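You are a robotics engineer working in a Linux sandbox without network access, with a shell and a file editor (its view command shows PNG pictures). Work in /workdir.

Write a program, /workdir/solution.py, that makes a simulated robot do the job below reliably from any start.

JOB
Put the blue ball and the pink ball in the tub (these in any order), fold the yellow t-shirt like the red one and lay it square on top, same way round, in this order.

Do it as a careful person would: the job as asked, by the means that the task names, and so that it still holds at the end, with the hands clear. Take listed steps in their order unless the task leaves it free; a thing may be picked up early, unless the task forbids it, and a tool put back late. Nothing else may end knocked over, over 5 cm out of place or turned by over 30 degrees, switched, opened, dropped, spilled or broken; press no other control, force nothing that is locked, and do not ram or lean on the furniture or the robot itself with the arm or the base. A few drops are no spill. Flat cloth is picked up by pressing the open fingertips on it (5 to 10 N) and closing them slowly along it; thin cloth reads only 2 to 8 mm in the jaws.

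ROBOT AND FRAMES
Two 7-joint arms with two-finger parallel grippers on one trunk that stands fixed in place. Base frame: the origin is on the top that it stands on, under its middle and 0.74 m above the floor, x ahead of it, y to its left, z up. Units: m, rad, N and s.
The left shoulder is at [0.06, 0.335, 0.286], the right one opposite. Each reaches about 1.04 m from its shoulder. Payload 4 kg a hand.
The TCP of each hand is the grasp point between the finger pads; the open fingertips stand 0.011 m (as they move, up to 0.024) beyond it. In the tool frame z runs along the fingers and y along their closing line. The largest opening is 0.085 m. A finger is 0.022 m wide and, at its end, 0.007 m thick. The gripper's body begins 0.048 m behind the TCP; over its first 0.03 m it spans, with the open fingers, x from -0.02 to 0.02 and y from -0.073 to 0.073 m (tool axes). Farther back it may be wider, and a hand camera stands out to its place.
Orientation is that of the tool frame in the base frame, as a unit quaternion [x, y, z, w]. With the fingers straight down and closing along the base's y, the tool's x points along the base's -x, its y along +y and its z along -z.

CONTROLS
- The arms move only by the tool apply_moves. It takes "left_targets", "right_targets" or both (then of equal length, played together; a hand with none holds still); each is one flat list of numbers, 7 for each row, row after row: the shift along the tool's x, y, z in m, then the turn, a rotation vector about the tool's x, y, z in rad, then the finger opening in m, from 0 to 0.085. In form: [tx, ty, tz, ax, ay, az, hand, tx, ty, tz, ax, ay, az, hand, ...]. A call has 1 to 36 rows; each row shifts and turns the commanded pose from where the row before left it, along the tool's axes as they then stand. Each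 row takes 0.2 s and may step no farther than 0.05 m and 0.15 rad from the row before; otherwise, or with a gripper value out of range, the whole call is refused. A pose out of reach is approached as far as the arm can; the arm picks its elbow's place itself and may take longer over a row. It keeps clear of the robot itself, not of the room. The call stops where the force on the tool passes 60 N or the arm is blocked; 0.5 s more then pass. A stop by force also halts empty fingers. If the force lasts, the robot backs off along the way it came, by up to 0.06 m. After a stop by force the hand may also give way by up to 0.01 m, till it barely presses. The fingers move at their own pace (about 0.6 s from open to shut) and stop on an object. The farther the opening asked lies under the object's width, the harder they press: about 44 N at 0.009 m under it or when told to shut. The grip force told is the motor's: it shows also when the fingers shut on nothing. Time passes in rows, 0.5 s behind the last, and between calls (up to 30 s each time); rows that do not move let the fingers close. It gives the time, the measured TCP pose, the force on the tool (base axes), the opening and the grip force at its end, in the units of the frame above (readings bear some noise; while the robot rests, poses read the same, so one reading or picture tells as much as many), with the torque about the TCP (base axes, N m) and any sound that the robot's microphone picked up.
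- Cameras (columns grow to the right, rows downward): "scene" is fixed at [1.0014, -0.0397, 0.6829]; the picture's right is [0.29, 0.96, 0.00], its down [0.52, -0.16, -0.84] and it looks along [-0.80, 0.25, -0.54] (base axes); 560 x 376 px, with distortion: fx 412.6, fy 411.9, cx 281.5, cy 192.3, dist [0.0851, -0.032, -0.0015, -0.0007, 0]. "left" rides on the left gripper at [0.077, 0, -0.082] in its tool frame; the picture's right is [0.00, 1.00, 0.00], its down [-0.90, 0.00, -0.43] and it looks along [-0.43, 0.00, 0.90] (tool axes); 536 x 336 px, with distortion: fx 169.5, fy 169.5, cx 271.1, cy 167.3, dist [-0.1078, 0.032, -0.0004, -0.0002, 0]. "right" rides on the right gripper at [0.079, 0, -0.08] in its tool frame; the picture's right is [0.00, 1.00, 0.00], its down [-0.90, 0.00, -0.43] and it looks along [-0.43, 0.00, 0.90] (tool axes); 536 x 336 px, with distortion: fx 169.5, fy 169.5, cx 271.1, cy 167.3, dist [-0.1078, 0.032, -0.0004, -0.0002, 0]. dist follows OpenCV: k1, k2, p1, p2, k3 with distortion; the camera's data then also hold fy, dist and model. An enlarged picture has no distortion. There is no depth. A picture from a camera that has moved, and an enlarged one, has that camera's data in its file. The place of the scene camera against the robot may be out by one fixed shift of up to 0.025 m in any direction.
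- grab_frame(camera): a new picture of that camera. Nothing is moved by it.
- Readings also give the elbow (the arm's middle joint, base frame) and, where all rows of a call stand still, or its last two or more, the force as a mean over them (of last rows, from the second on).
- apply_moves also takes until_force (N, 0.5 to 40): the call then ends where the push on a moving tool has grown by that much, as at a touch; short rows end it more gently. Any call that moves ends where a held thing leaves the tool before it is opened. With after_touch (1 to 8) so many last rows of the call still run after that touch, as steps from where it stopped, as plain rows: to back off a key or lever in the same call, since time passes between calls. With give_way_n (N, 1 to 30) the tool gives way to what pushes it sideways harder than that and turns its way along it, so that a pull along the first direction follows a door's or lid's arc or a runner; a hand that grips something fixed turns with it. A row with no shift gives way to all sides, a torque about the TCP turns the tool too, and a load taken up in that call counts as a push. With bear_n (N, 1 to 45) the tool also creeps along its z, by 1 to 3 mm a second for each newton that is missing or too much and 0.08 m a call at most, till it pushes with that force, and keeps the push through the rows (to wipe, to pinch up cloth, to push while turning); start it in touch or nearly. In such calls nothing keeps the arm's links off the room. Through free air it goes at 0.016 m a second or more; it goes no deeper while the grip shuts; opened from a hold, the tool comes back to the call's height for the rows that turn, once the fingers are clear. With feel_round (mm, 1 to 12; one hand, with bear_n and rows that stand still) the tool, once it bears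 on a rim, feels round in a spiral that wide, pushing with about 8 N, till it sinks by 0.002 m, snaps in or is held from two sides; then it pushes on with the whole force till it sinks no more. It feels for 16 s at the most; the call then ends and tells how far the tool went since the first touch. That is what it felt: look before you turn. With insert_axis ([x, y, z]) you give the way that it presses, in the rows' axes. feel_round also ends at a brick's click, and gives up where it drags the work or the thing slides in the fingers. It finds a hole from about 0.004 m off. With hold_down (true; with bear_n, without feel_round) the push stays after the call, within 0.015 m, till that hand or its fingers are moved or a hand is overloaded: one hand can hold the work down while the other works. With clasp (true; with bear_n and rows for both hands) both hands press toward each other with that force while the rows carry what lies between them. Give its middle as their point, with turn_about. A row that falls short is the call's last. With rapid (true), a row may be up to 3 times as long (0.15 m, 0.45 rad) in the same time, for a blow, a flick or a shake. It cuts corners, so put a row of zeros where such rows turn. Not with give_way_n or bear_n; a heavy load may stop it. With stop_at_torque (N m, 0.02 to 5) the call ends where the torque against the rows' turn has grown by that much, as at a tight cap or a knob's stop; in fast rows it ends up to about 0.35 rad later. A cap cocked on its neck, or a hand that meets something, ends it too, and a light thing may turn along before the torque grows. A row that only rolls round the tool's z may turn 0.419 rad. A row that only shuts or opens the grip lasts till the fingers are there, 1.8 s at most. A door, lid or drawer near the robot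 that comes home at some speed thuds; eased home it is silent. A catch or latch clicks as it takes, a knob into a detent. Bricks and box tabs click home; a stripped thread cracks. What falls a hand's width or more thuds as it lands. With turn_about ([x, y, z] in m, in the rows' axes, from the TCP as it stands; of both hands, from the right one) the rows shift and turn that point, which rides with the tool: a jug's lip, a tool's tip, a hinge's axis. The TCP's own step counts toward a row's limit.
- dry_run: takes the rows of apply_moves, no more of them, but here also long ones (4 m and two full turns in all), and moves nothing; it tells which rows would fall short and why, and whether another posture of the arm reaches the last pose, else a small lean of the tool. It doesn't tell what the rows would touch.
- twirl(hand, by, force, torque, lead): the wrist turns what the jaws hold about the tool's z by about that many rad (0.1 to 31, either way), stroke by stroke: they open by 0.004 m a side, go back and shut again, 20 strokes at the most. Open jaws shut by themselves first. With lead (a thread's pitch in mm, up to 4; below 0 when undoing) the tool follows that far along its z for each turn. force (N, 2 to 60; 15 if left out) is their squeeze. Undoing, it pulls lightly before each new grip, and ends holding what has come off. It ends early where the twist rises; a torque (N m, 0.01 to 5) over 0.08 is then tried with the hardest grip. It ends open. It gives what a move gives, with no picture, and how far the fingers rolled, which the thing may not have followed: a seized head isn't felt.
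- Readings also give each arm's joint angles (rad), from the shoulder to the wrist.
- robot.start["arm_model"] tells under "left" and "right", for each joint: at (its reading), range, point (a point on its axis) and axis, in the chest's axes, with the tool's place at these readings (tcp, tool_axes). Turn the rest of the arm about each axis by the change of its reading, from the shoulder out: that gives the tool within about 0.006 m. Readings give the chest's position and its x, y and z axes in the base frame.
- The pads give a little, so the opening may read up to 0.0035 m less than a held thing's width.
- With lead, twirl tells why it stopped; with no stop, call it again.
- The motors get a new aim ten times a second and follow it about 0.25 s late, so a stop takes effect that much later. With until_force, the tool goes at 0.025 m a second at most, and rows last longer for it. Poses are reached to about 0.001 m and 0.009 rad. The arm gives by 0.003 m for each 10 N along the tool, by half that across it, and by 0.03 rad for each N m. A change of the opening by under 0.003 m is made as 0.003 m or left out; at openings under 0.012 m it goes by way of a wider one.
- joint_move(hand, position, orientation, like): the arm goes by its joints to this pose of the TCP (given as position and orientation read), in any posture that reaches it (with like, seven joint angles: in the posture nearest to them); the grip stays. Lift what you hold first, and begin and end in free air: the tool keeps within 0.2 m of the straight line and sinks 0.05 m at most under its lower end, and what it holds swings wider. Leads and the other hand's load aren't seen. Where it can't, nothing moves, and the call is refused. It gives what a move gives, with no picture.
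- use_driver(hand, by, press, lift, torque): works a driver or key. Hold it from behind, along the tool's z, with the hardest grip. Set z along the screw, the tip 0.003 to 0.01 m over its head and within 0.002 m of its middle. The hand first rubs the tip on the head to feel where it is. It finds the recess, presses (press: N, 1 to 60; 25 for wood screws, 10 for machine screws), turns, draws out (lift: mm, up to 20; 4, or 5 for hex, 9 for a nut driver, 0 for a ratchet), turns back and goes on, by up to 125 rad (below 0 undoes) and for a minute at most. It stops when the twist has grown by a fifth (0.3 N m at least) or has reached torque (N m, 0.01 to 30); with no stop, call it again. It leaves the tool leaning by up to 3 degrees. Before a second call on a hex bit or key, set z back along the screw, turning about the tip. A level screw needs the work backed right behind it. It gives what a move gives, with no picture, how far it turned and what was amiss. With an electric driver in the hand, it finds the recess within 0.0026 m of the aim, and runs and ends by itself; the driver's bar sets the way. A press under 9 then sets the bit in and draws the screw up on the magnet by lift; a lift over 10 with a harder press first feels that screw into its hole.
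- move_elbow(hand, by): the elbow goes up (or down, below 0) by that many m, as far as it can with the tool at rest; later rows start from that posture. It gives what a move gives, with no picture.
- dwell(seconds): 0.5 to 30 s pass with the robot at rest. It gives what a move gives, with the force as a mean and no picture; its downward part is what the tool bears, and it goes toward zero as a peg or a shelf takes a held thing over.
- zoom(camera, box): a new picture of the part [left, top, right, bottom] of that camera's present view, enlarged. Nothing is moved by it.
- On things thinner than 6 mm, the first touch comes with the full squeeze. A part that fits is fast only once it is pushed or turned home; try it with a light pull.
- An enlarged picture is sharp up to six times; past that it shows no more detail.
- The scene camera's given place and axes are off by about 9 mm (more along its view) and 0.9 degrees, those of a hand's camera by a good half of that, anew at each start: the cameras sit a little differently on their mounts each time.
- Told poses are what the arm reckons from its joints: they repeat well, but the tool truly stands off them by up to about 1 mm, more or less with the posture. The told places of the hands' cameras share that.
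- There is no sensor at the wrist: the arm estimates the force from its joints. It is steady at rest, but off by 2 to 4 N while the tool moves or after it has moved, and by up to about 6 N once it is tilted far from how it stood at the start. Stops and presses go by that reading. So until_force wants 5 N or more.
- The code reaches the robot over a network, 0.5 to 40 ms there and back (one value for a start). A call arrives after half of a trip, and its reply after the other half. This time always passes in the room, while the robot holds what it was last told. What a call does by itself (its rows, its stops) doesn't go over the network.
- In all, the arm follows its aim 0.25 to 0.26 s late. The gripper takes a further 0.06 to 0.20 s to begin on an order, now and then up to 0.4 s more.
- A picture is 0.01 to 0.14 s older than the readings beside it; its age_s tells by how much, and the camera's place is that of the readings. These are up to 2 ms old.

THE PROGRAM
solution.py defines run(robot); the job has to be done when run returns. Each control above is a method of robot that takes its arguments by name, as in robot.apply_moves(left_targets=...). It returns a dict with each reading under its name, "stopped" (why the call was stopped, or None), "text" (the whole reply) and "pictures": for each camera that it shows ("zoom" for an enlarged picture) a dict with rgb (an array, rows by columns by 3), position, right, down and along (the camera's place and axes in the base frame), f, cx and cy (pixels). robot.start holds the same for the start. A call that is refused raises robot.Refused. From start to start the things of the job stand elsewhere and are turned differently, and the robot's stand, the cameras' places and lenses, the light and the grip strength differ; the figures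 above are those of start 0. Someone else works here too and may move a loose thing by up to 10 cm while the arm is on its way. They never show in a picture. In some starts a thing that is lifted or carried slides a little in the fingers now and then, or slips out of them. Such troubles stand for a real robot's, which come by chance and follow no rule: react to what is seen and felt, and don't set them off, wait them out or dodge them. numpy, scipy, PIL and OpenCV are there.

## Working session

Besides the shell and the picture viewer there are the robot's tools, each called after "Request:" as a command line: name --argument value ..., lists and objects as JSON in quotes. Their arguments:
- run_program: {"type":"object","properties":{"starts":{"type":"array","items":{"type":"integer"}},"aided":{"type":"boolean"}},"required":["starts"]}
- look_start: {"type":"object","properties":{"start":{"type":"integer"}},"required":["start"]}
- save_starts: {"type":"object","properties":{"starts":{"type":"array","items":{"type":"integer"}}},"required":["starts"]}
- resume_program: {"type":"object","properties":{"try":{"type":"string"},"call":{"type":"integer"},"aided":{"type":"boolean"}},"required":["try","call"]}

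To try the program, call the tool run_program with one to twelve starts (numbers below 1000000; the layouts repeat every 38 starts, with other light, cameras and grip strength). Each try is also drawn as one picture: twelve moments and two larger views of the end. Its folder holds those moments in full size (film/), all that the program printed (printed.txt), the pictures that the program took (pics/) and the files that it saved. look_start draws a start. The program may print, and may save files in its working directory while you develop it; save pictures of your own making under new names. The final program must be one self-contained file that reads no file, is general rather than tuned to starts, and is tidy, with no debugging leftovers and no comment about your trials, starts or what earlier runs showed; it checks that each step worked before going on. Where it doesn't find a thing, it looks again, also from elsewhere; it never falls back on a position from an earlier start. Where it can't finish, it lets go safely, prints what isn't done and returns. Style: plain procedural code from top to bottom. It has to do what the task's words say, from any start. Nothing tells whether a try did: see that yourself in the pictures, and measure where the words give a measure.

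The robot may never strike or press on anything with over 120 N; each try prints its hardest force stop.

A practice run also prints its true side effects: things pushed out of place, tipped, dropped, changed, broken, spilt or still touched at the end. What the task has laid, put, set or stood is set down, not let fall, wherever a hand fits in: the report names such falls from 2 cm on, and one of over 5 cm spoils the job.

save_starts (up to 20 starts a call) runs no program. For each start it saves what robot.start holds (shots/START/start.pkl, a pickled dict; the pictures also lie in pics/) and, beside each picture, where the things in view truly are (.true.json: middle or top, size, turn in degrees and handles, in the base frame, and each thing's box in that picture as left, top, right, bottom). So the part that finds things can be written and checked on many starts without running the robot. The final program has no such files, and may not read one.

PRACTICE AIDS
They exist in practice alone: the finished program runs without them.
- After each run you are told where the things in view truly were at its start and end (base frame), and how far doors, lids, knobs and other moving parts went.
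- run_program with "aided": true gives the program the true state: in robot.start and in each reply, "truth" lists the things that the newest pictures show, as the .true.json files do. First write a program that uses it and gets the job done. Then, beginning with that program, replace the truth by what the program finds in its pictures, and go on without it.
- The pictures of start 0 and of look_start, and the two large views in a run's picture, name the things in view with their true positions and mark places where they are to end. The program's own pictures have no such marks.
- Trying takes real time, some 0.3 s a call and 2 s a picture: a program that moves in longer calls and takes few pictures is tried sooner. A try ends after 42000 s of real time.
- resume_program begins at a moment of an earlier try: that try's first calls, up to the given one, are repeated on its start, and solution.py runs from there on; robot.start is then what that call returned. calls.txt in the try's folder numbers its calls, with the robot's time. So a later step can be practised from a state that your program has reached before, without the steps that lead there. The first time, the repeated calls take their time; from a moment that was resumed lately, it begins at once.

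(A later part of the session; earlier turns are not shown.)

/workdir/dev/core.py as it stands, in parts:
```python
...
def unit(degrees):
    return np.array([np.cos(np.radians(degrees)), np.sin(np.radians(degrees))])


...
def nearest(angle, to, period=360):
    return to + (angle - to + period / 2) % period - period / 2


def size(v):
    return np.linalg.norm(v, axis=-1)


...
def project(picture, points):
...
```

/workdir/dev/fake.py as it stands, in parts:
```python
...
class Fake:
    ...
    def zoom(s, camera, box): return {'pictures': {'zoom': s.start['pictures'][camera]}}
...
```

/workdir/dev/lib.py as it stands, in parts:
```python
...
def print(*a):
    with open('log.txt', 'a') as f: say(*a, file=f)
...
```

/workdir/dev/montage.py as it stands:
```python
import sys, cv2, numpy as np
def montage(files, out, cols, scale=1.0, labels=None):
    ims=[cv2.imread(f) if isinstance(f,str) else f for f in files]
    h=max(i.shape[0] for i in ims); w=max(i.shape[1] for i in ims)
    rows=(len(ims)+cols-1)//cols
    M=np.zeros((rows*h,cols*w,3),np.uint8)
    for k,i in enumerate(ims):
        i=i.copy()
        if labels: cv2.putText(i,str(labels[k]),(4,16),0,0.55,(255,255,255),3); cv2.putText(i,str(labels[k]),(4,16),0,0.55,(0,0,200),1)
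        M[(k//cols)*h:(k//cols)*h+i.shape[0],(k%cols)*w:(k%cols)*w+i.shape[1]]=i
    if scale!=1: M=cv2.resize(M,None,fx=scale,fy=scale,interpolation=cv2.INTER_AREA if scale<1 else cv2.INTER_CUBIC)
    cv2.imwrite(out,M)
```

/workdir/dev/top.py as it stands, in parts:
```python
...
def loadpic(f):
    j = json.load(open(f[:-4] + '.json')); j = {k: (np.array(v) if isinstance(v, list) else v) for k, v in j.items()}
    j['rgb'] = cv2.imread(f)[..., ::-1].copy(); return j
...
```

View /workdir/view/a.png

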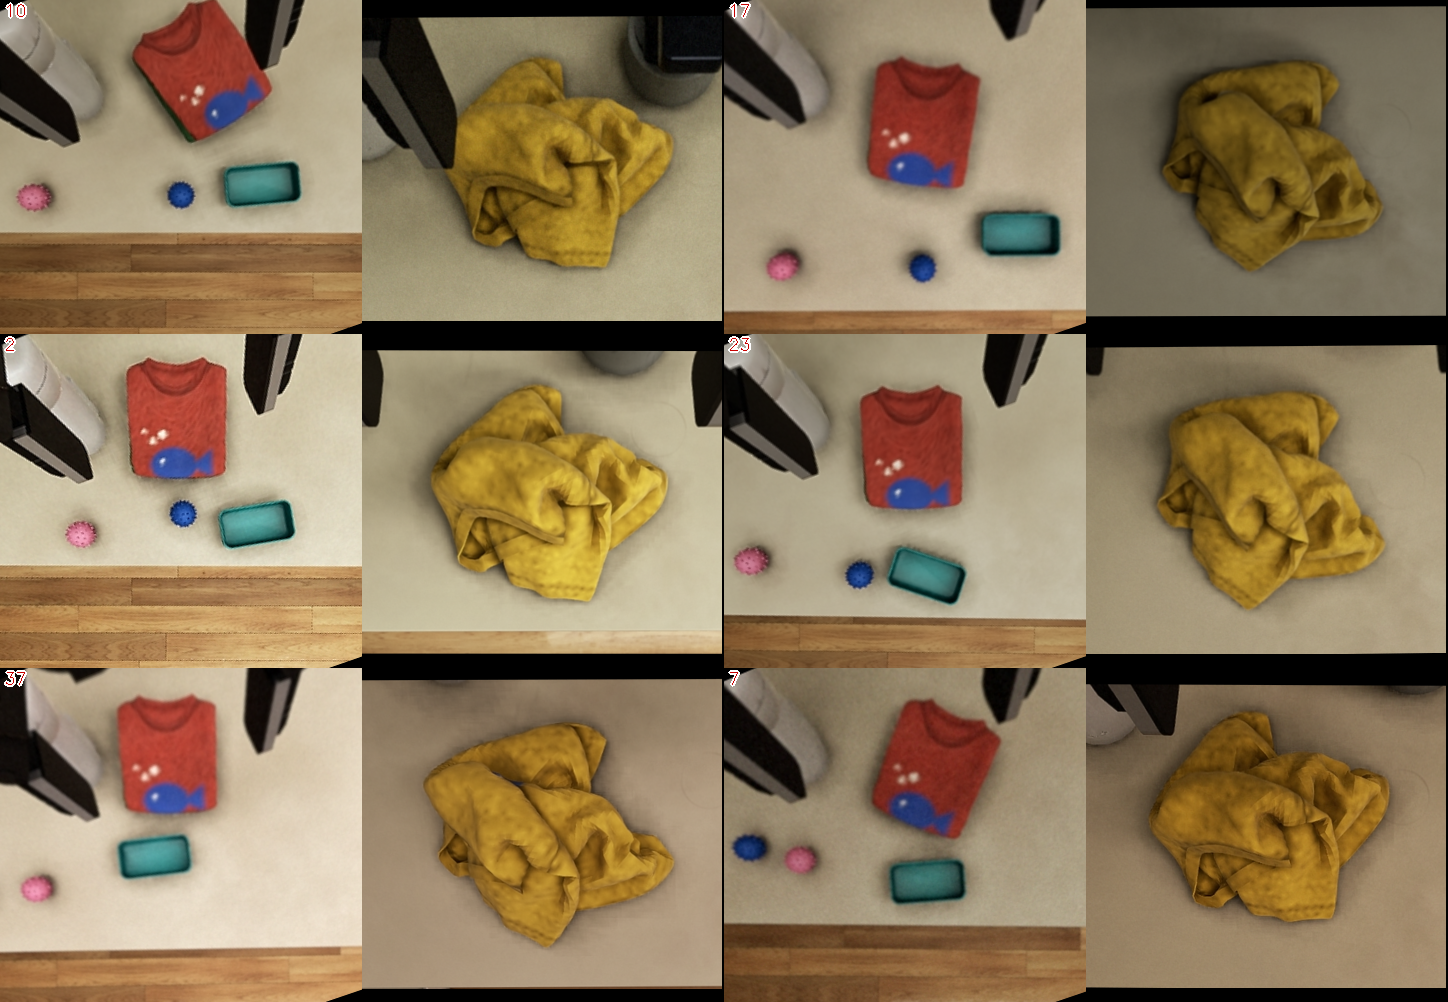

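```bash
cd /workdir; cat > dev/vision.py <<'E'


# ---------------------------------------------------------------- finding things
# A patch is the list of the map's points that a thing covers. A box is [x, y, heading, length, width].

CELL = 0.002
MAP = np.array([-0.3, -1.0]) + CELL * np.stack(np.mgrid[:560, :1000], -1)


def colours(picture):
    """Which pixels show which colour, judged against the colour of the table."""
    rgb = cv2.GaussianBlur(picture['rgb'].astype(np.float32), (0, 0), 0.7) + 2
    bright = rgb.max(2)
    pale = rgb[(rgb.min(2) > 0.62 * bright) & (bright > 0.55 * np.percentile(bright, 95))]
    r, g, b = np.moveaxis(rgb / (np.median(pale, 0) if len(pale) > 100 else bright.mean()), 2, 0)
    lit = np.maximum(np.maximum(r, g), b) > 0.17
    return {'yellow': lit & (b < 0.47 * g) & (g > 0.62 * r) & (g < 1.1 * r),
            'red': lit & (g < 0.52 * r) & (b < 1.35 * g) & (b < 0.6 * r),
            'pink': lit & (g < 0.78 * r) & (b > 1.2 * g) & (b < 1.1 * r),
            'blue': lit & (r < 0.55 * b) & (g < 0.62 * b),
            'teal': lit & (r < 0.62 * g) & (g > 0.7 * b) & (g < 1.25 * b),
            'floor': lit & (b < 0.75 * r) & (b > 0.47 * g) & (b < 0.9 * g) & (g > 0.55 * r) & (g < 0.9 * r)}


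def chart(picture, z):
    """The colours of a picture, redrawn on the map for things at the height z."""
    pixels = project(picture, np.dstack([MAP, np.full(MAP.shape[:2], z)])).astype(np.float32)
    return {name: cv2.remap(mask.astype(np.float32), pixels, None, cv2.INTER_LINEAR) > 0.5 for name, mask in colours(picture).items()}


def disc(radius):
    return cv2.getStructuringElement(cv2.MORPH_ELLIPSE, (2 * round(radius / CELL) + 1,) * 2)


def outlines(mask):
    """Outlines of the patches in a mask, in the map's cells, largest first."""
    mask = cv2.morphologyEx(mask.astype(np.uint8), cv2.MORPH_CLOSE, disc(0.002))
    mask = cv2.morphologyEx(mask, cv2.MORPH_OPEN, disc(0.002))
    return sorted(cv2.findContours(mask, cv2.RETR_EXTERNAL, cv2.CHAIN_APPROX_NONE)[0], key=cv2.contourArea, reverse=True)


def filled(outline):
    return cv2.drawContours(np.zeros(MAP.shape[:2], np.uint8), [outline], -1, 1, -1) > 0


def area(patch):
    return len(patch) * CELL ** 2


def in_frame(points, origin, degrees):
    """Points as distances along a heading and to its left."""
    return (points - origin[:2]) @ np.stack([unit(degrees), unit(degrees + 90)], 1)


def from_frame(points, origin, degrees):
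    return origin[:2] + np.asarray(points) @ np.stack([unit(degrees), unit(degrees + 90)])


def box_round(patch):
    middle, sides, turn = cv2.minAreaRect(patch.astype(np.float32))
    return np.array([*middle, turn + 90 * (sides[1] > sides[0]), max(sides) + CELL, min(sides) + CELL])


def garment(seen, colour):
    """The largest patch of a colour together with its blue print: its outline, its points and the print's points."""
    for outline in outlines(seen[colour] | seen['blue'])[:4]:
        inside = filled(outline)
        if area(MAP[inside & seen[colour]]) > 0.008:
            return MAP[outline[:, 0, 1], outline[:, 0, 0]], MAP[inside], MAP[inside & seen['blue']]
    return None


def find_ball(picture, colour):
    seen = chart(picture, BALL_HEIGHT / 2)
    for outline in outlines(seen[colour])[:6]:
        inside = filled(outline)
        box = box_round(MAP[inside])
        ring = (cv2.dilate(inside.astype(np.uint8), disc(0.01)) > 0) & ~inside
        if 0.033 < box[4] < 0.065 and box[3] < 0.085 and (seen['red'] | seen['yellow'])[ring].mean() < 0.35:
            return MAP[inside].mean(0)
    return None


def find_tub(picture):
    seen = chart(picture, TUB_HEIGHT)
    found = outlines(cv2.morphologyEx(seen['teal'].astype(np.uint8), cv2.MORPH_CLOSE, disc(0.012)))
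    box = box_round(MAP[filled(found[0])]) if found else np.zeros(5)
    return box if 0.11 < box[3] < 0.17 and 0.055 < box[4] < 0.11 else None


def find_pile(picture):
    """The box of the red shirt, heading towards its collar: the end where its corners are cut away."""
    found = garment(chart(picture, PILE_HEIGHT), 'red')
    if found is None:
        return None
    box = box_round(found[1])
    along = in_frame(found[1], box, box[2])[:, 0]
    box[2] += 180 * ((along > box[3] / 2 - 0.016).sum() > (along < 0.016 - box[3] / 2).sum())
    return box if area(found[1]) > 0.85 * box[3] * box[4] and box[3] > 1.1 * box[4] > 0.17 else None


def find_edge(picture):
    """How far ahead the table ends."""
    floor = MAP[cv2.erode(chart(picture, 0)['floor'].astype(np.uint8), disc(0.008)) > 0]
    floor = floor[(floor[:, 0] > 0.25) & (abs(floor[:, 1]) < 0.3)]
    return np.percentile(floor[:, 0], 0.5) - 0.009 if area(floor) > 0.005 else None


def corners(outline):
    """For each point of an outline: how unlike the corner of a cut piece it is, and the way into the cloth."""
    outline = gaussian_filter1d(outline, 1, axis=0, mode='wrap')
    back, ahead = (np.stack([np.roll(outline, way * k, 0) - outline for k in range(2, 21)]) for way in (1, -1))
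    arms = [side[-1] / size(side[-1])[:, None] for side in (back, ahead)]
    bent = sum(abs(np.einsum('kni,ni->kn', side, line[:, ::-1] * [1, -1])).mean(0) for side, line in zip((back, ahead), arms))
    angle = np.degrees(np.arccos(np.clip((arms[0] * arms[1]).sum(1), -1, 1)))
    inward = (arms[0] + arms[1]) / (size(arms[0] + arms[1])[:, None] + 1e-9)
    inside = [cv2.pointPolygonTest(outline.astype(np.float32), tuple(p), False) > 0 for p in outline + 0.012 * inward]
    return np.where(inside, bent / 0.002 + np.maximum(abs(angle - 85) - 15, 0) / 15, np.inf), inward
E
cat > /tmp/v.py <<'E'
import sys,glob,pickle; sys.path.insert(0,'/workdir/dev')
from top import *
from scipy.ndimage import gaussian_filter1d
BALL_HEIGHT,TUB_HEIGHT,PILE_HEIGHT=0.048,0.03,0.042
exec(open('/workdir/dev/vision.py').read())
T=pickle.load(open('/workdir/dev/T.pkl','rb'))
ims=[];L=[]
PAL=dict(yellow=(0,255,255),red=(0,0,255),pink=(255,150,255),blue=(255,0,0),teal=(200,200,0),floor=(0,80,160))
def paint(p):
    im=p['rgb'][...,::-1]//3
    for n,m in colours(p).items(): im[m]=PAL[n]
    return im
f=lambda a:np.round(a*1000).astype(int).tolist()
for d in sorted(glob.glob('/workdir/runs/024_*')):
    k=int(d.split('start')[1]); t=T[k]
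    z=sorted(glob.glob(d+'/pics/*zoom.png')); p=loadpic(z[0]); q=loadpic(z[1]); w=loadpic(sorted(glob.glob(d+'/pics/*right.png'))[-1])
    out=[]
    for n in ('blue','pink'):
        b=find_ball(p,n); out.append(None if b is None else f(b-t[n+' ball']['centre'][:2]))
    b=find_tub(p); out.append(None if b is None else (f(b[:2]-t['tub']['centre'][:2]),round(nearest(b[2]-t['tub']['yaw'],0,180)),f(b[3:])))
    b=find_pile(p); r=t['folded red t-shirt']; out.append(None if b is None else (f(b[:2]-r['centre'][:2]),round(nearest(b[2]-r['yaw']-90,0)),f(b[3:])))
    o,pts,pr=garment(chart(q,0.008),'yellow'); sc,inw=corners(o); i=sc.argmin(); far=size(o-o[i])>0.03
    print(k,out,np.round(find_edge(w) or 0,3),f(o[i]-t['yellow t-shirt']['own_corners'][3][:2]),round(sc[i],1),round(sc[far].min(),1))
    if k in (2,37,17,10): ims+=[paint(p),paint(q),paint(w)]; L+=[str(k),'','']
montage(ims,'/workdir/view/a.png',3,0.8,L)
E
python3 /tmp/v.py
```

```text
10 [[1, -4], [2, -4], ([1, -4], 0, [138, 74]), None] 0.323 [14, -1] 0.8 1.9
17 [[0, 6], [1, 0], ([-5, 8], 0, [140, 76]), None] 0.467 [3, -14] 1.7 2.5
2 [[3, -2], [1, 2], ([2, -6], -1, [133, 73]), None] 0.325 [-121, 59] 0.8 1.0
20 [[1, 6], [2, 4], ([2, -2], 0, [133, 76]), ([18, 3], 0, [209, 172])] 0.461 [2, -3] 1.1 2.3
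21 [[-4, -3], [-4, -1], ([-3, -7], 0, [134, 73]), None] 0.373 [-84, 119] 1.1 1.3
23 [[-2, -1], [-5, -2], ([-1, -2], 0, [135, 75]), None] 0.421 [6, -14] 1.7 2.2
26 [[2, -3], [3, -3], ([0, -7], 1, [134, 75]), None] 0.429 [18, -8] 1.4 2.2
30 [[1, 0], [0, 0], ([-1, -1], -1, [132, 74]), None] 0.419 [7, 5] 1.1 1.3
33 [[0, -2], [0, 1], ([-2, -7], -1, [132, 74]), None] 0.483 [21, -8] 0.9 1.1
37 [[4, 4], [3, 2], ([2, -3], 2, [129, 71]), None] 0.425 [11, -12] 1.3 2.3
5 [[1, 7], [1, 11], ([0, 0], 1, [137, 74]), None] 0.375 [12, -4] 1.2 1.8
7 [[-6, -6], [-5, -5], ([-3, -2], -1, [135, 75]), None] 0.365 [5, -8] 1.1 2.2
```

View /workdir/view/a.png

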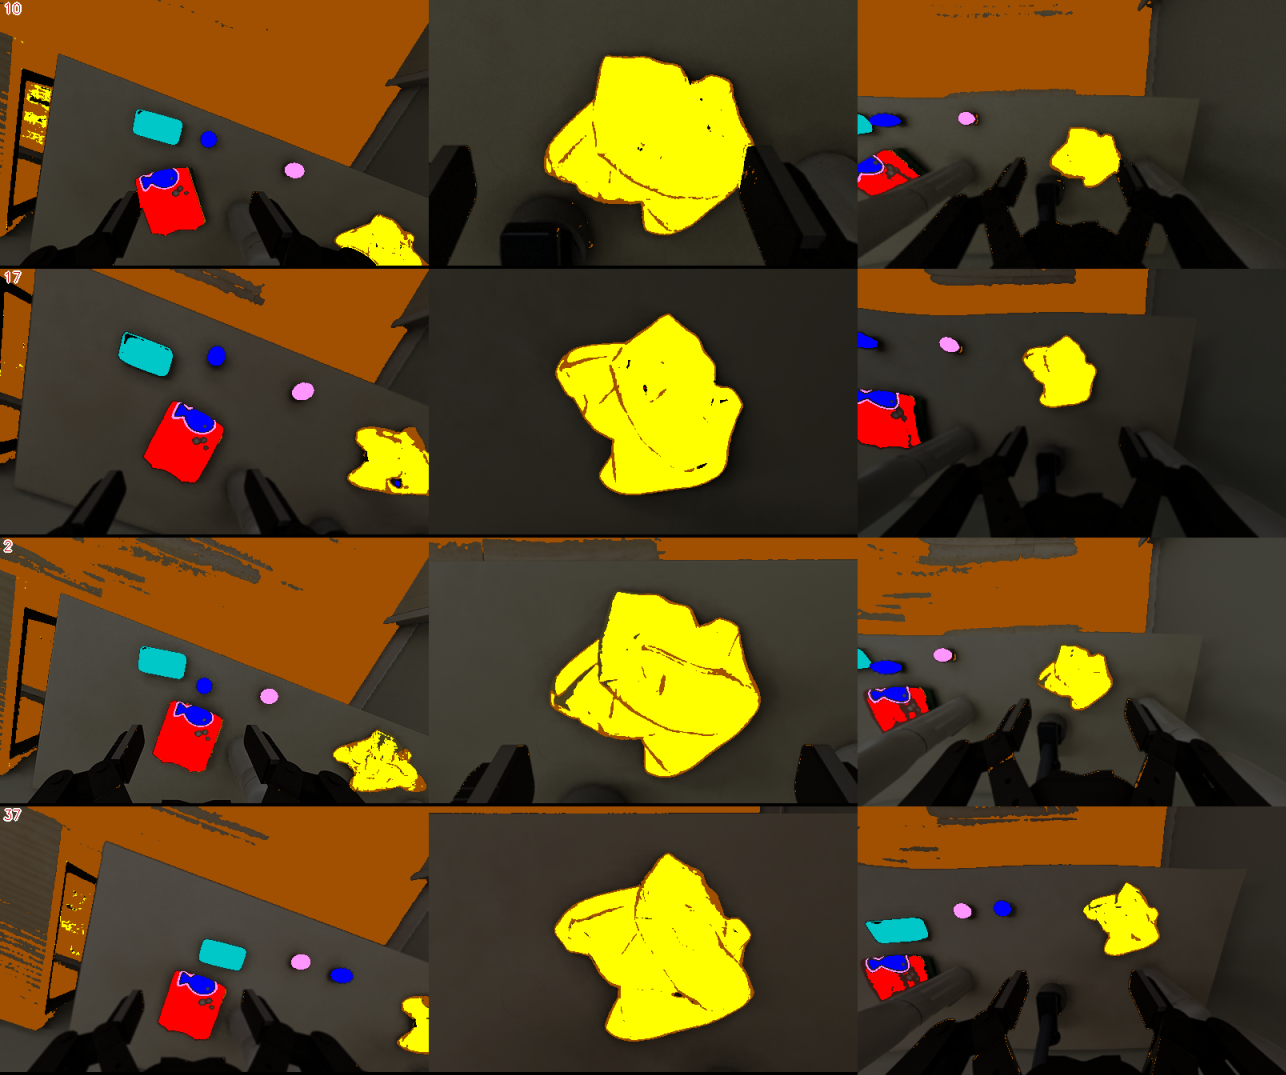

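```bash
cd /workdir/dev; ls -la; cat core.py
```

```text
total 148
drwxr-xr-x  3 agent agent  4096 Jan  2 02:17 .
drwxr-xr-x  8 agent agent  4096 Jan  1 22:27 ..
-rw-r--r--  1 agent agent 50129 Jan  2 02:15 T.pkl
-rw-r--r--  1 agent agent 14356 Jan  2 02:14 core.py
-rw-r--r--  1 agent agent  2424 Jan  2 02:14 devlib.py
-rw-r--r--  1 agent agent   591 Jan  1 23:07 edges.py
-rw-r--r--  1 agent agent  1798 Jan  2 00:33 fake.py
-rw-r--r--  1 agent agent  1469 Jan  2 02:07 ikm.py
-rw-r--r--  1 agent agent  1046 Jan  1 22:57 kin.py
-rw-r--r--  1 agent agent   581 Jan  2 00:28 last.py
-rw-r--r--  1 agent agent  8342 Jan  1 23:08 lib.py
drwxrwxrwx 19 agent agent  4096 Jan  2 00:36 lock
-rwxr-xr-x  1 agent agent    85 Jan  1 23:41 mk.sh
-rw-r--r--  1 agent agent   701 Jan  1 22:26 montage.py
-rw-r--r--  1 agent agent   599 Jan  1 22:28 show.py
-rw-r--r--  1 agent agent   932 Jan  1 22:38 showm.py
-rw-r--r--  1 agent agent  1571 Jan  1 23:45 top.py
-rw-r--r--  1 agent agent   443 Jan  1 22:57 tri.py
-rw-r--r--  1 agent agent  5545 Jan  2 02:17 vision.py
import cv2
import numpy as np
from scipy.optimize import least_squares, minimize
from scipy.spatial.transform import Rotation as Rot

HANDS = ('left', 'right')
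SHOULDER = {'left': np.array([0.06, 0.335, 0.286]), 'right': np.array([0.06, -0.335, 0.286])}
UPPER_ARM, FOREARM, HAND, FINGERTIP = 0.421, 0.314, 0.334, 0.024
POLE = np.array([[0, 0, 0.03], [0.03, 0, 0.1]] + [[-0.23 * (z - 0.1), 0, z] for z in np.arange(0.16, 0.9, 0.06)])
OPEN = 0.085
DRIFT = 0.14
UP = np.array([0.0, 0.0, 1.0])
S = {}


# ---------------------------------------------------------------- poses
# A pose is [x, y, z of the shut fingertips, yaw of the camera's side, lean along x, lean along y, opening].
# Angles are in degrees. A lean that is left out is chosen; any other value that is left out is kept.

def pose(p=None, z=None, yaw=None, lean=None, grip=None):
    q = np.full(7, np.nan)
    if p is not None:
        q[:len(p)] = p
    for part, value in ((2, z), (3, yaw), (slice(4, 6), lean), (6, grip)):
        if value is not None:
            q[part] = value
    return q


def unit(degrees):
    return np.array([np.cos(np.radians(degrees)), np.sin(np.radians(degrees))])


def heading(v):
    return np.degrees(np.arctan2(v[1], v[0]))


def nearest(angle, to, period=360):
    return to + (angle - to + period / 2) % period - period / 2


def size(v):
    return np.linalg.norm(v, axis=-1)


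def axes(q):
    q = np.asarray(q, float)
    zero = np.zeros_like(q[..., 3])
    lean = Rot.from_rotvec(np.stack([q[..., 5], -q[..., 4], zero], -1), degrees=True)
    yaw = Rot.from_rotvec(np.stack([zero, zero, q[..., 3]], -1), degrees=True)
    return (lean * yaw).as_matrix() * [1, -1, -1]


def measured(hand, yaw_near):
    turn = Rot.from_quat(S['reply'][hand + '_orientation']).as_matrix()
    along = turn[:, 2]
    flat = max(size(along[:2]), 1e-9)
    lean = along[:2] / flat * np.degrees(np.arctan2(flat, -along[2]))
    upright = Rot.from_rotvec([-lean[1], lean[0], 0], degrees=True).apply(turn[:, 0])
    tip = S['reply'][hand + '_position'] + FINGERTIP * along
    return np.array([*tip, nearest(heading(upright), yaw_near), *lean])


def outward(hand, p):
    return heading(np.array(p[:2]) - SHOULDER[hand][:2])


def begin(robot):
    robot.start.setdefault('arm_model', pickle.load(open('/workdir/shots/25/start.pkl', 'rb'))['arm_model']) #DEV
    S['robot'], S['reply'], S['model'] = robot, robot.start, robot.start['arm_model']
    for hand in HANDS:
        roll = np.degrees(robot.start[hand + '_joint angles'][6]) * (1 if hand == 'right' else -1)
        width = robot.start[hand + '_grip_width']
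        S[hand] = np.r_[measured(hand, outward(hand, robot.start[hand + '_position']) + roll), OPEN if width > 0.08 else 0 if width < 0.03 else width]


# ---------------------------------------------------------------- arms

def arm(hand, q):
    """Points along an arm in the poses q (elbow up), and how far each pose is from being an easy one."""
    turn, top, tip = axes(q), SHOULDER[hand], q[:, :3]
    along = turn[:, :, 2]
    wrist = tip - HAND * along
    reach = size(wrist - top)[:, None]
    line = (wrist - top) / reach
    lift = UP - line * line[:, 2:]
    part = np.minimum((UPPER_ARM ** 2 - FOREARM ** 2 + reach ** 2) / (2 * reach), UPPER_ARM)
    elbow = top + part * line + np.sqrt(UPPER_ARM ** 2 - part ** 2) * lift / (size(lift)[:, None] + 1e-9)
    forearm = np.einsum('nji,nj->ni', turn, wrist - elbow)
    bend = np.arctan2(size(forearm[:, :2]), forearm[:, 2])
    roll = nearest(heading(forearm.T), q[:, 3] - heading((wrist - top).T))
    camera = tip + turn @ [0.07, 0, -0.105]
    points = [top - z * UP + 0 * tip for z in (0.24, 0.16, 0.08)] + [top + (elbow - top) * k / 5 for k in range(5)]
    points += [elbow + (wrist - elbow) * k / 4 for k in range(4)] + [wrist + along * 0.06 * k for k in range(5)] + [camera]
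    points = np.stack(points, 1)
    own = size(points[:, 13:, None] - points[:, None, :5]).min((1, 2))
    pole = size(points[:, 8:, None] - POLE).min((1, 2))
    strain = np.stack([0.275 - reach[:, 0], reach[:, 0] - 0.70, (bend - 1.92) * 0.3, 0.13 - size((wrist - top)[:, :2]),
                       0.105 - own, 0.085 - pole, 0.045 - points[:, 12:, 2].min(1), (abs(roll) - 150) * 0.002, (0.3 - bend) * 0.1,
                       0.4 * (((top - elbow)[:, :2] * unit(heading(line.T)).T).sum(1) - 0.17)], 1)
    return points, np.maximum(strain, 0)


def strain(paths):
    (left, a), (right, b) = (arm(hand, paths[hand]) for hand in HANDS)
    gap = size(left[:, :, None] - right[:, None]).min(2)
    return np.c_[a, b, np.maximum(0.125 - gap, 0)]


def choose_leans(paths, free):
    """Fill in the free leans: smooth, small, within reach, and clear of the other arm and the pole."""
    leans = np.concatenate([paths[hand][:, 4:6] for hand in HANDS], 1)
    free = np.repeat(np.stack([free[hand] for hand in HANDS], 1), 2, 1)

    def trouble(values):
        paths['left'][:, 4:6], paths['right'][:, 4:6] = values[:, :2], values[:, 2:]
        return ((strain(paths) * 400) ** 2).sum(1)

    def cost(x):
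        leans[free] = x
        base = trouble(leans)
        slope = np.stack([(trouble(leans + nudge) - base) / 0.01 for nudge in np.eye(4) * 0.01], 1) + 2 * leans / 40 ** 2
        change = np.diff(leans, axis=0) / 5
        slope[1:] += 2 * change / 5
        slope[:-1] -= 2 * change / 5
        return base.sum() + (change ** 2).sum() + ((leans / 40) ** 2).sum(), slope[free]

    if free.any():
        leans[free] = minimize(cost, leans[free], jac=True, method='L-BFGS-B', options={'maxiter': 40}).x
    trouble(leans)


def plan(ways, step, rows):
    """Rows of poses for both hands through their waypoints."""
    count = len(next(iter(ways.values())))
    marks, fixed = {}, {}
    for hand in HANDS:
        marks[hand], fixed[hand] = [S[hand]], [True]
        for q in ways.get(hand, [S[hand]] * count):
            marks[hand].append(np.where(np.isnan(q), marks[hand][-1], q))
            fixed[hand].append(not np.isnan(q[4]))
    shifts = np.max([size(np.diff(marks[hand], axis=0)[:, :3]) for hand in HANDS], 0)
    turns = np.max([size(np.diff(marks[hand], axis=0)[:, 3:6]) for hand in HANDS], 0)
    needed = np.maximum(np.ceil(np.maximum(shifts / step, turns / 12) - 1e-6), rows).astype(int)
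    at = np.r_[0, np.cumsum(needed)]
    paths, free = {}, {}
    for hand in HANDS:
        paths[hand] = np.stack([np.interp(np.arange(at[-1] + 1), at, column) for column in np.transpose(marks[hand])], 1)
        free[hand] = np.interp(np.arange(at[-1] + 1), at, fixed[hand]) < 1
    choose_leans(paths, free)
    return paths


def rows_of(path):
    turn = axes(path)
    tcp = path[:, :3] - FINGERTIP * turn[:, :, 2]
    shift = np.einsum('nji,nj->ni', turn[:-1], np.diff(tcp, axis=0))
    twist = Rot.from_matrix(np.einsum('nji,njk->nik', turn[:-1], turn[1:])).as_rotvec()
    return np.c_[shift, twist, np.clip(path[1:, 6], 0, OPEN)]


def tool_from_joints(hand, angles):
    """The tool's place and axes, its Jacobian and the elbow at these joint angles."""
    model = S['model'][hand]
    turn, shift, points, lines = np.eye(3), SHOULDER[hand][2] * UP, [], []
    for point, line, change in zip(np.array(model['point']), np.array(model['axis']), angles - model['at']):
        points.append(turn @ point + shift)
        lines.append(turn @ line)
        turn = turn @ cv2.Rodrigues(line * change)[0]
        shift = points[-1] - turn @ point
    tcp = turn @ model['tcp'] + shift
    return tcp, turn @ np.transpose(model['tool_axes']), np.c_[np.cross(lines, tcp - points), lines].T, points[3]


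def elbow_drift(hand, path):
    """How far the elbow will swing aside along a path, as the arm moves its joints no more than it must."""
    angles, elbows = np.array(S['reply'][hand + '_joint angles'], float), []
    for tip, wanted in zip(path[:, :3], axes(path)):
        for part in (0.4, 0.7, 1.0):
            tcp, turn, slope, elbow = tool_from_joints(hand, angles)
            miss = np.r_[tip - FINGERTIP * wanted[:, 2] - tcp, Rot.from_matrix(wanted @ turn.T).as_rotvec()]
            angles += part * slope.T @ np.linalg.solve(slope @ slope.T + 1e-4 * np.eye(6), miss)
        elbows.append(tool_from_joints(hand, angles)[3])
    return size(elbows - arm(hand, path)[0][:, 8])


def rows_with_elbow_up(hand, path):
    """Lift the elbow back up if it has swung aside; gives the number of rows for which it will stay there."""
    drift = elbow_drift(hand, path)
    if drift.max() > DRIFT and drift[0] > 0.06:
        before = S['reply'] #DEV
        S['reply'] = S['robot'].move_elbow(hand=hand, by=0.1)
        log('   ELBOW', hand, round(drift[0], 2), round(drift.max(), 2), '->', np.round(elbow_drift(hand, path)[[0, -1]], 2), round(S['reply']['time'] - before['time'], 1), 's') #DEV
        drift = elbow_drift(hand, path)
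    too_far = drift > max(DRIFT, drift[0] + 0.03)
    return max(too_far.argmax() - 1, 3) if too_far.any() else len(path) - 1


def move(left=None, right=None, step=0.045, rows=1, **options):
    """Take the hands through their waypoints; tells whether they got there."""
    ways = {hand: way if isinstance(way, list) else [way] for hand, way in zip(HANDS, (left, right)) if way is not None}
    paths = plan(ways, np.array(step), np.array(rows))
    steps = [rows_of(paths[hand]) for hand in ways]
    parts = np.max([np.maximum(size(s[:, :3]) / 0.048, size(s[:, 3:6]) / 0.14) for s in steps], 0)
    at = np.r_[0, np.cumsum(np.maximum(np.ceil(parts), 1))]
    paths = {hand: np.stack([np.interp(np.arange(at[-1] + 1), at, column) for column in paths[hand].T], 1) for hand in ways}
    first, arrived = 0, True
    while arrived and first < at[-1]:
        count = min(rows_with_elbow_up(hand, path[first:first + 37]) for hand, path in paths.items())
        part = {hand: path[first:first + count + 1] for hand, path in paths.items()}
        S['reply'] = S['robot'].apply_moves(**{hand + '_targets': rows_of(path).ravel().tolist() for hand, path in part.items()}, **options)
        note(part) #DEV
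        now = {hand: measured(hand, path[-1, 3]) for hand, path in part.items()}
        arrived = not S['reply']['stopped'] and all(size(now[hand][:3] - path[-1, :3]) < 0.015 and size(now[hand][3:] - path[-1, 3:6]) < 6
                                                    for hand, path in part.items())
        for hand, path in part.items():
            S[hand] = path[-1 if arrived else size(path[:, :3] - now[hand][:3]).argmin()].copy()
            if options or not arrived:
                S[hand][:6] = measured(hand, S[hand][3])
        first += count
    if not arrived: log('   SHORT') #DEV
    return arrived


# ---------------------------------------------------------------- cameras

def project(picture, points):
    d = np.asarray(points, float) - picture['position']
    depth = d @ picture['along']
    x, y = (d @ picture[axis] / np.maximum(depth, 1e-3) for axis in ('right', 'down'))
    if picture.get('dist') is not None:
        k1, k2, p1, p2 = picture['dist'][:4]
        r2 = np.minimum(x * x + y * y, 25)
        s = 1 + k1 * r2 + k2 * r2 * r2
        x, y = x * s + 2 * p1 * x * y + p2 * (r2 + 2 * x * x), y * s + p1 * (r2 + 2 * y * y) + 2 * p2 * x * y
    u = np.where(depth > 1e-3, picture['f'] * x + picture['cx'], -1e4)
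    return np.stack([u, picture.get('fy', picture['f']) * y + picture['cy']], -1)


def rays(picture, pixels):
    matrix = np.array([[picture['f'], 0, picture['cx']], [0, picture.get('fy', picture['f']), picture['cy']], [0, 0, 1.0]])
    lens = np.array(picture['dist'] if picture.get('dist') is not None else [0] * 5, float)
    flat = cv2.undistortPointsIter(np.array(pixels, float).reshape(-1, 1, 2), matrix, lens, None, None, (3, 40, 1e-6))[:, 0]
    d = flat @ [picture['right'], picture['down']] + picture['along']
    return d / size(d)[:, None]


def on_plane(picture, pixels, z):
    d = rays(picture, pixels)
    return picture['position'] + d * ((z - picture['position'][2]) / d[:, 2:])


def viewpoint(place, target, yaw):
    """The pose that puts the hand's camera at a place, looking at a target."""
    way = np.subtract(target, place) / size(np.subtract(target, place))
    lean = least_squares(lambda l: axes([0, 0, 0, yaw, *l]) @ [-0.43, 0, 0.903] - way, [0.0, 0.0]).x
    return pose(place - axes([0, 0, 0, yaw, *lean]) @ [0.078, 0, -0.081 - FINGERTIP], yaw=yaw, lean=lean)


def photo(camera):
    S['seen'] = S['robot'].grab_frame(camera=camera) #DEV
    return S['seen']['pictures'][camera] #DEV
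    return S['robot'].grab_frame(camera=camera)['pictures'][camera]


def enlarged(camera, picture, points):
    pixels = project(picture, points)
    box = np.r_[np.maximum(pixels.min(0), 0), np.minimum(pixels.max(0), picture['rgb'].shape[1::-1])]
    return S['robot'].zoom(camera=camera, box=[int(v) for v in box])['pictures']['zoom']


# ---------------------------------------------------------------- pinching cloth

def pinch_poses(spots, height=0.0):
    """Poses for pinches, given as hand: (place, wished yaw). The tool leans only about its closing line, so both fingertips touch."""
    swing, tilt = (grid.ravel() for grid in np.meshgrid(np.arange(-90, 91, 15.0), np.arange(-30, 46, 5.0)))
    best = {hand: np.r_[spots[hand][0][:2], 0, spots[hand][1], 0, 0, 0] if hand in spots else S[hand] for hand in HANDS}
    for hand in list(spots) * 2:
        options = {side: np.tile(best[side], (len(tilt), 1)) for side in HANDS}
        q = options[hand]
        q[:, 2], q[:, 3] = height + 0.011 * abs(np.sin(np.radians(tilt))), spots[hand][1] + swing
        q[:, 4:6] = (tilt * unit(q[:, 3])).T
        cost = ((strain(options) * 400) ** 2).sum(1) + (tilt / 30) ** 2 + (swing / 45) ** 2
        best[hand] = q[cost.argmin()]
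    return {hand: best[hand] for hand in spots}, cost.min()


def pinch(spots, width=0.04, height=0.0):
    """Press the open fingertips on the cloth and shut them; gives the thickness in each hand."""
    ways = {}
    for hand, q in pinch_poses(spots, height)[0].items():
        here = dict(p=q[:2], yaw=q[3], lean=q[4:6])
        ways[hand] = [pose(q[:2], 0.09, q[3], grip=width), pose(z=q[2] + 0.03, **here), pose(z=q[2] - 0.0005, **here),
                      pose(z=q[2] + 0.0005, grip=0, **here), pose(**here)]
    move(**ways, rows=[1, 2, 2, 1, 1])
    return {hand: S['reply'][hand + '_grip_width'] for hand in spots}
```

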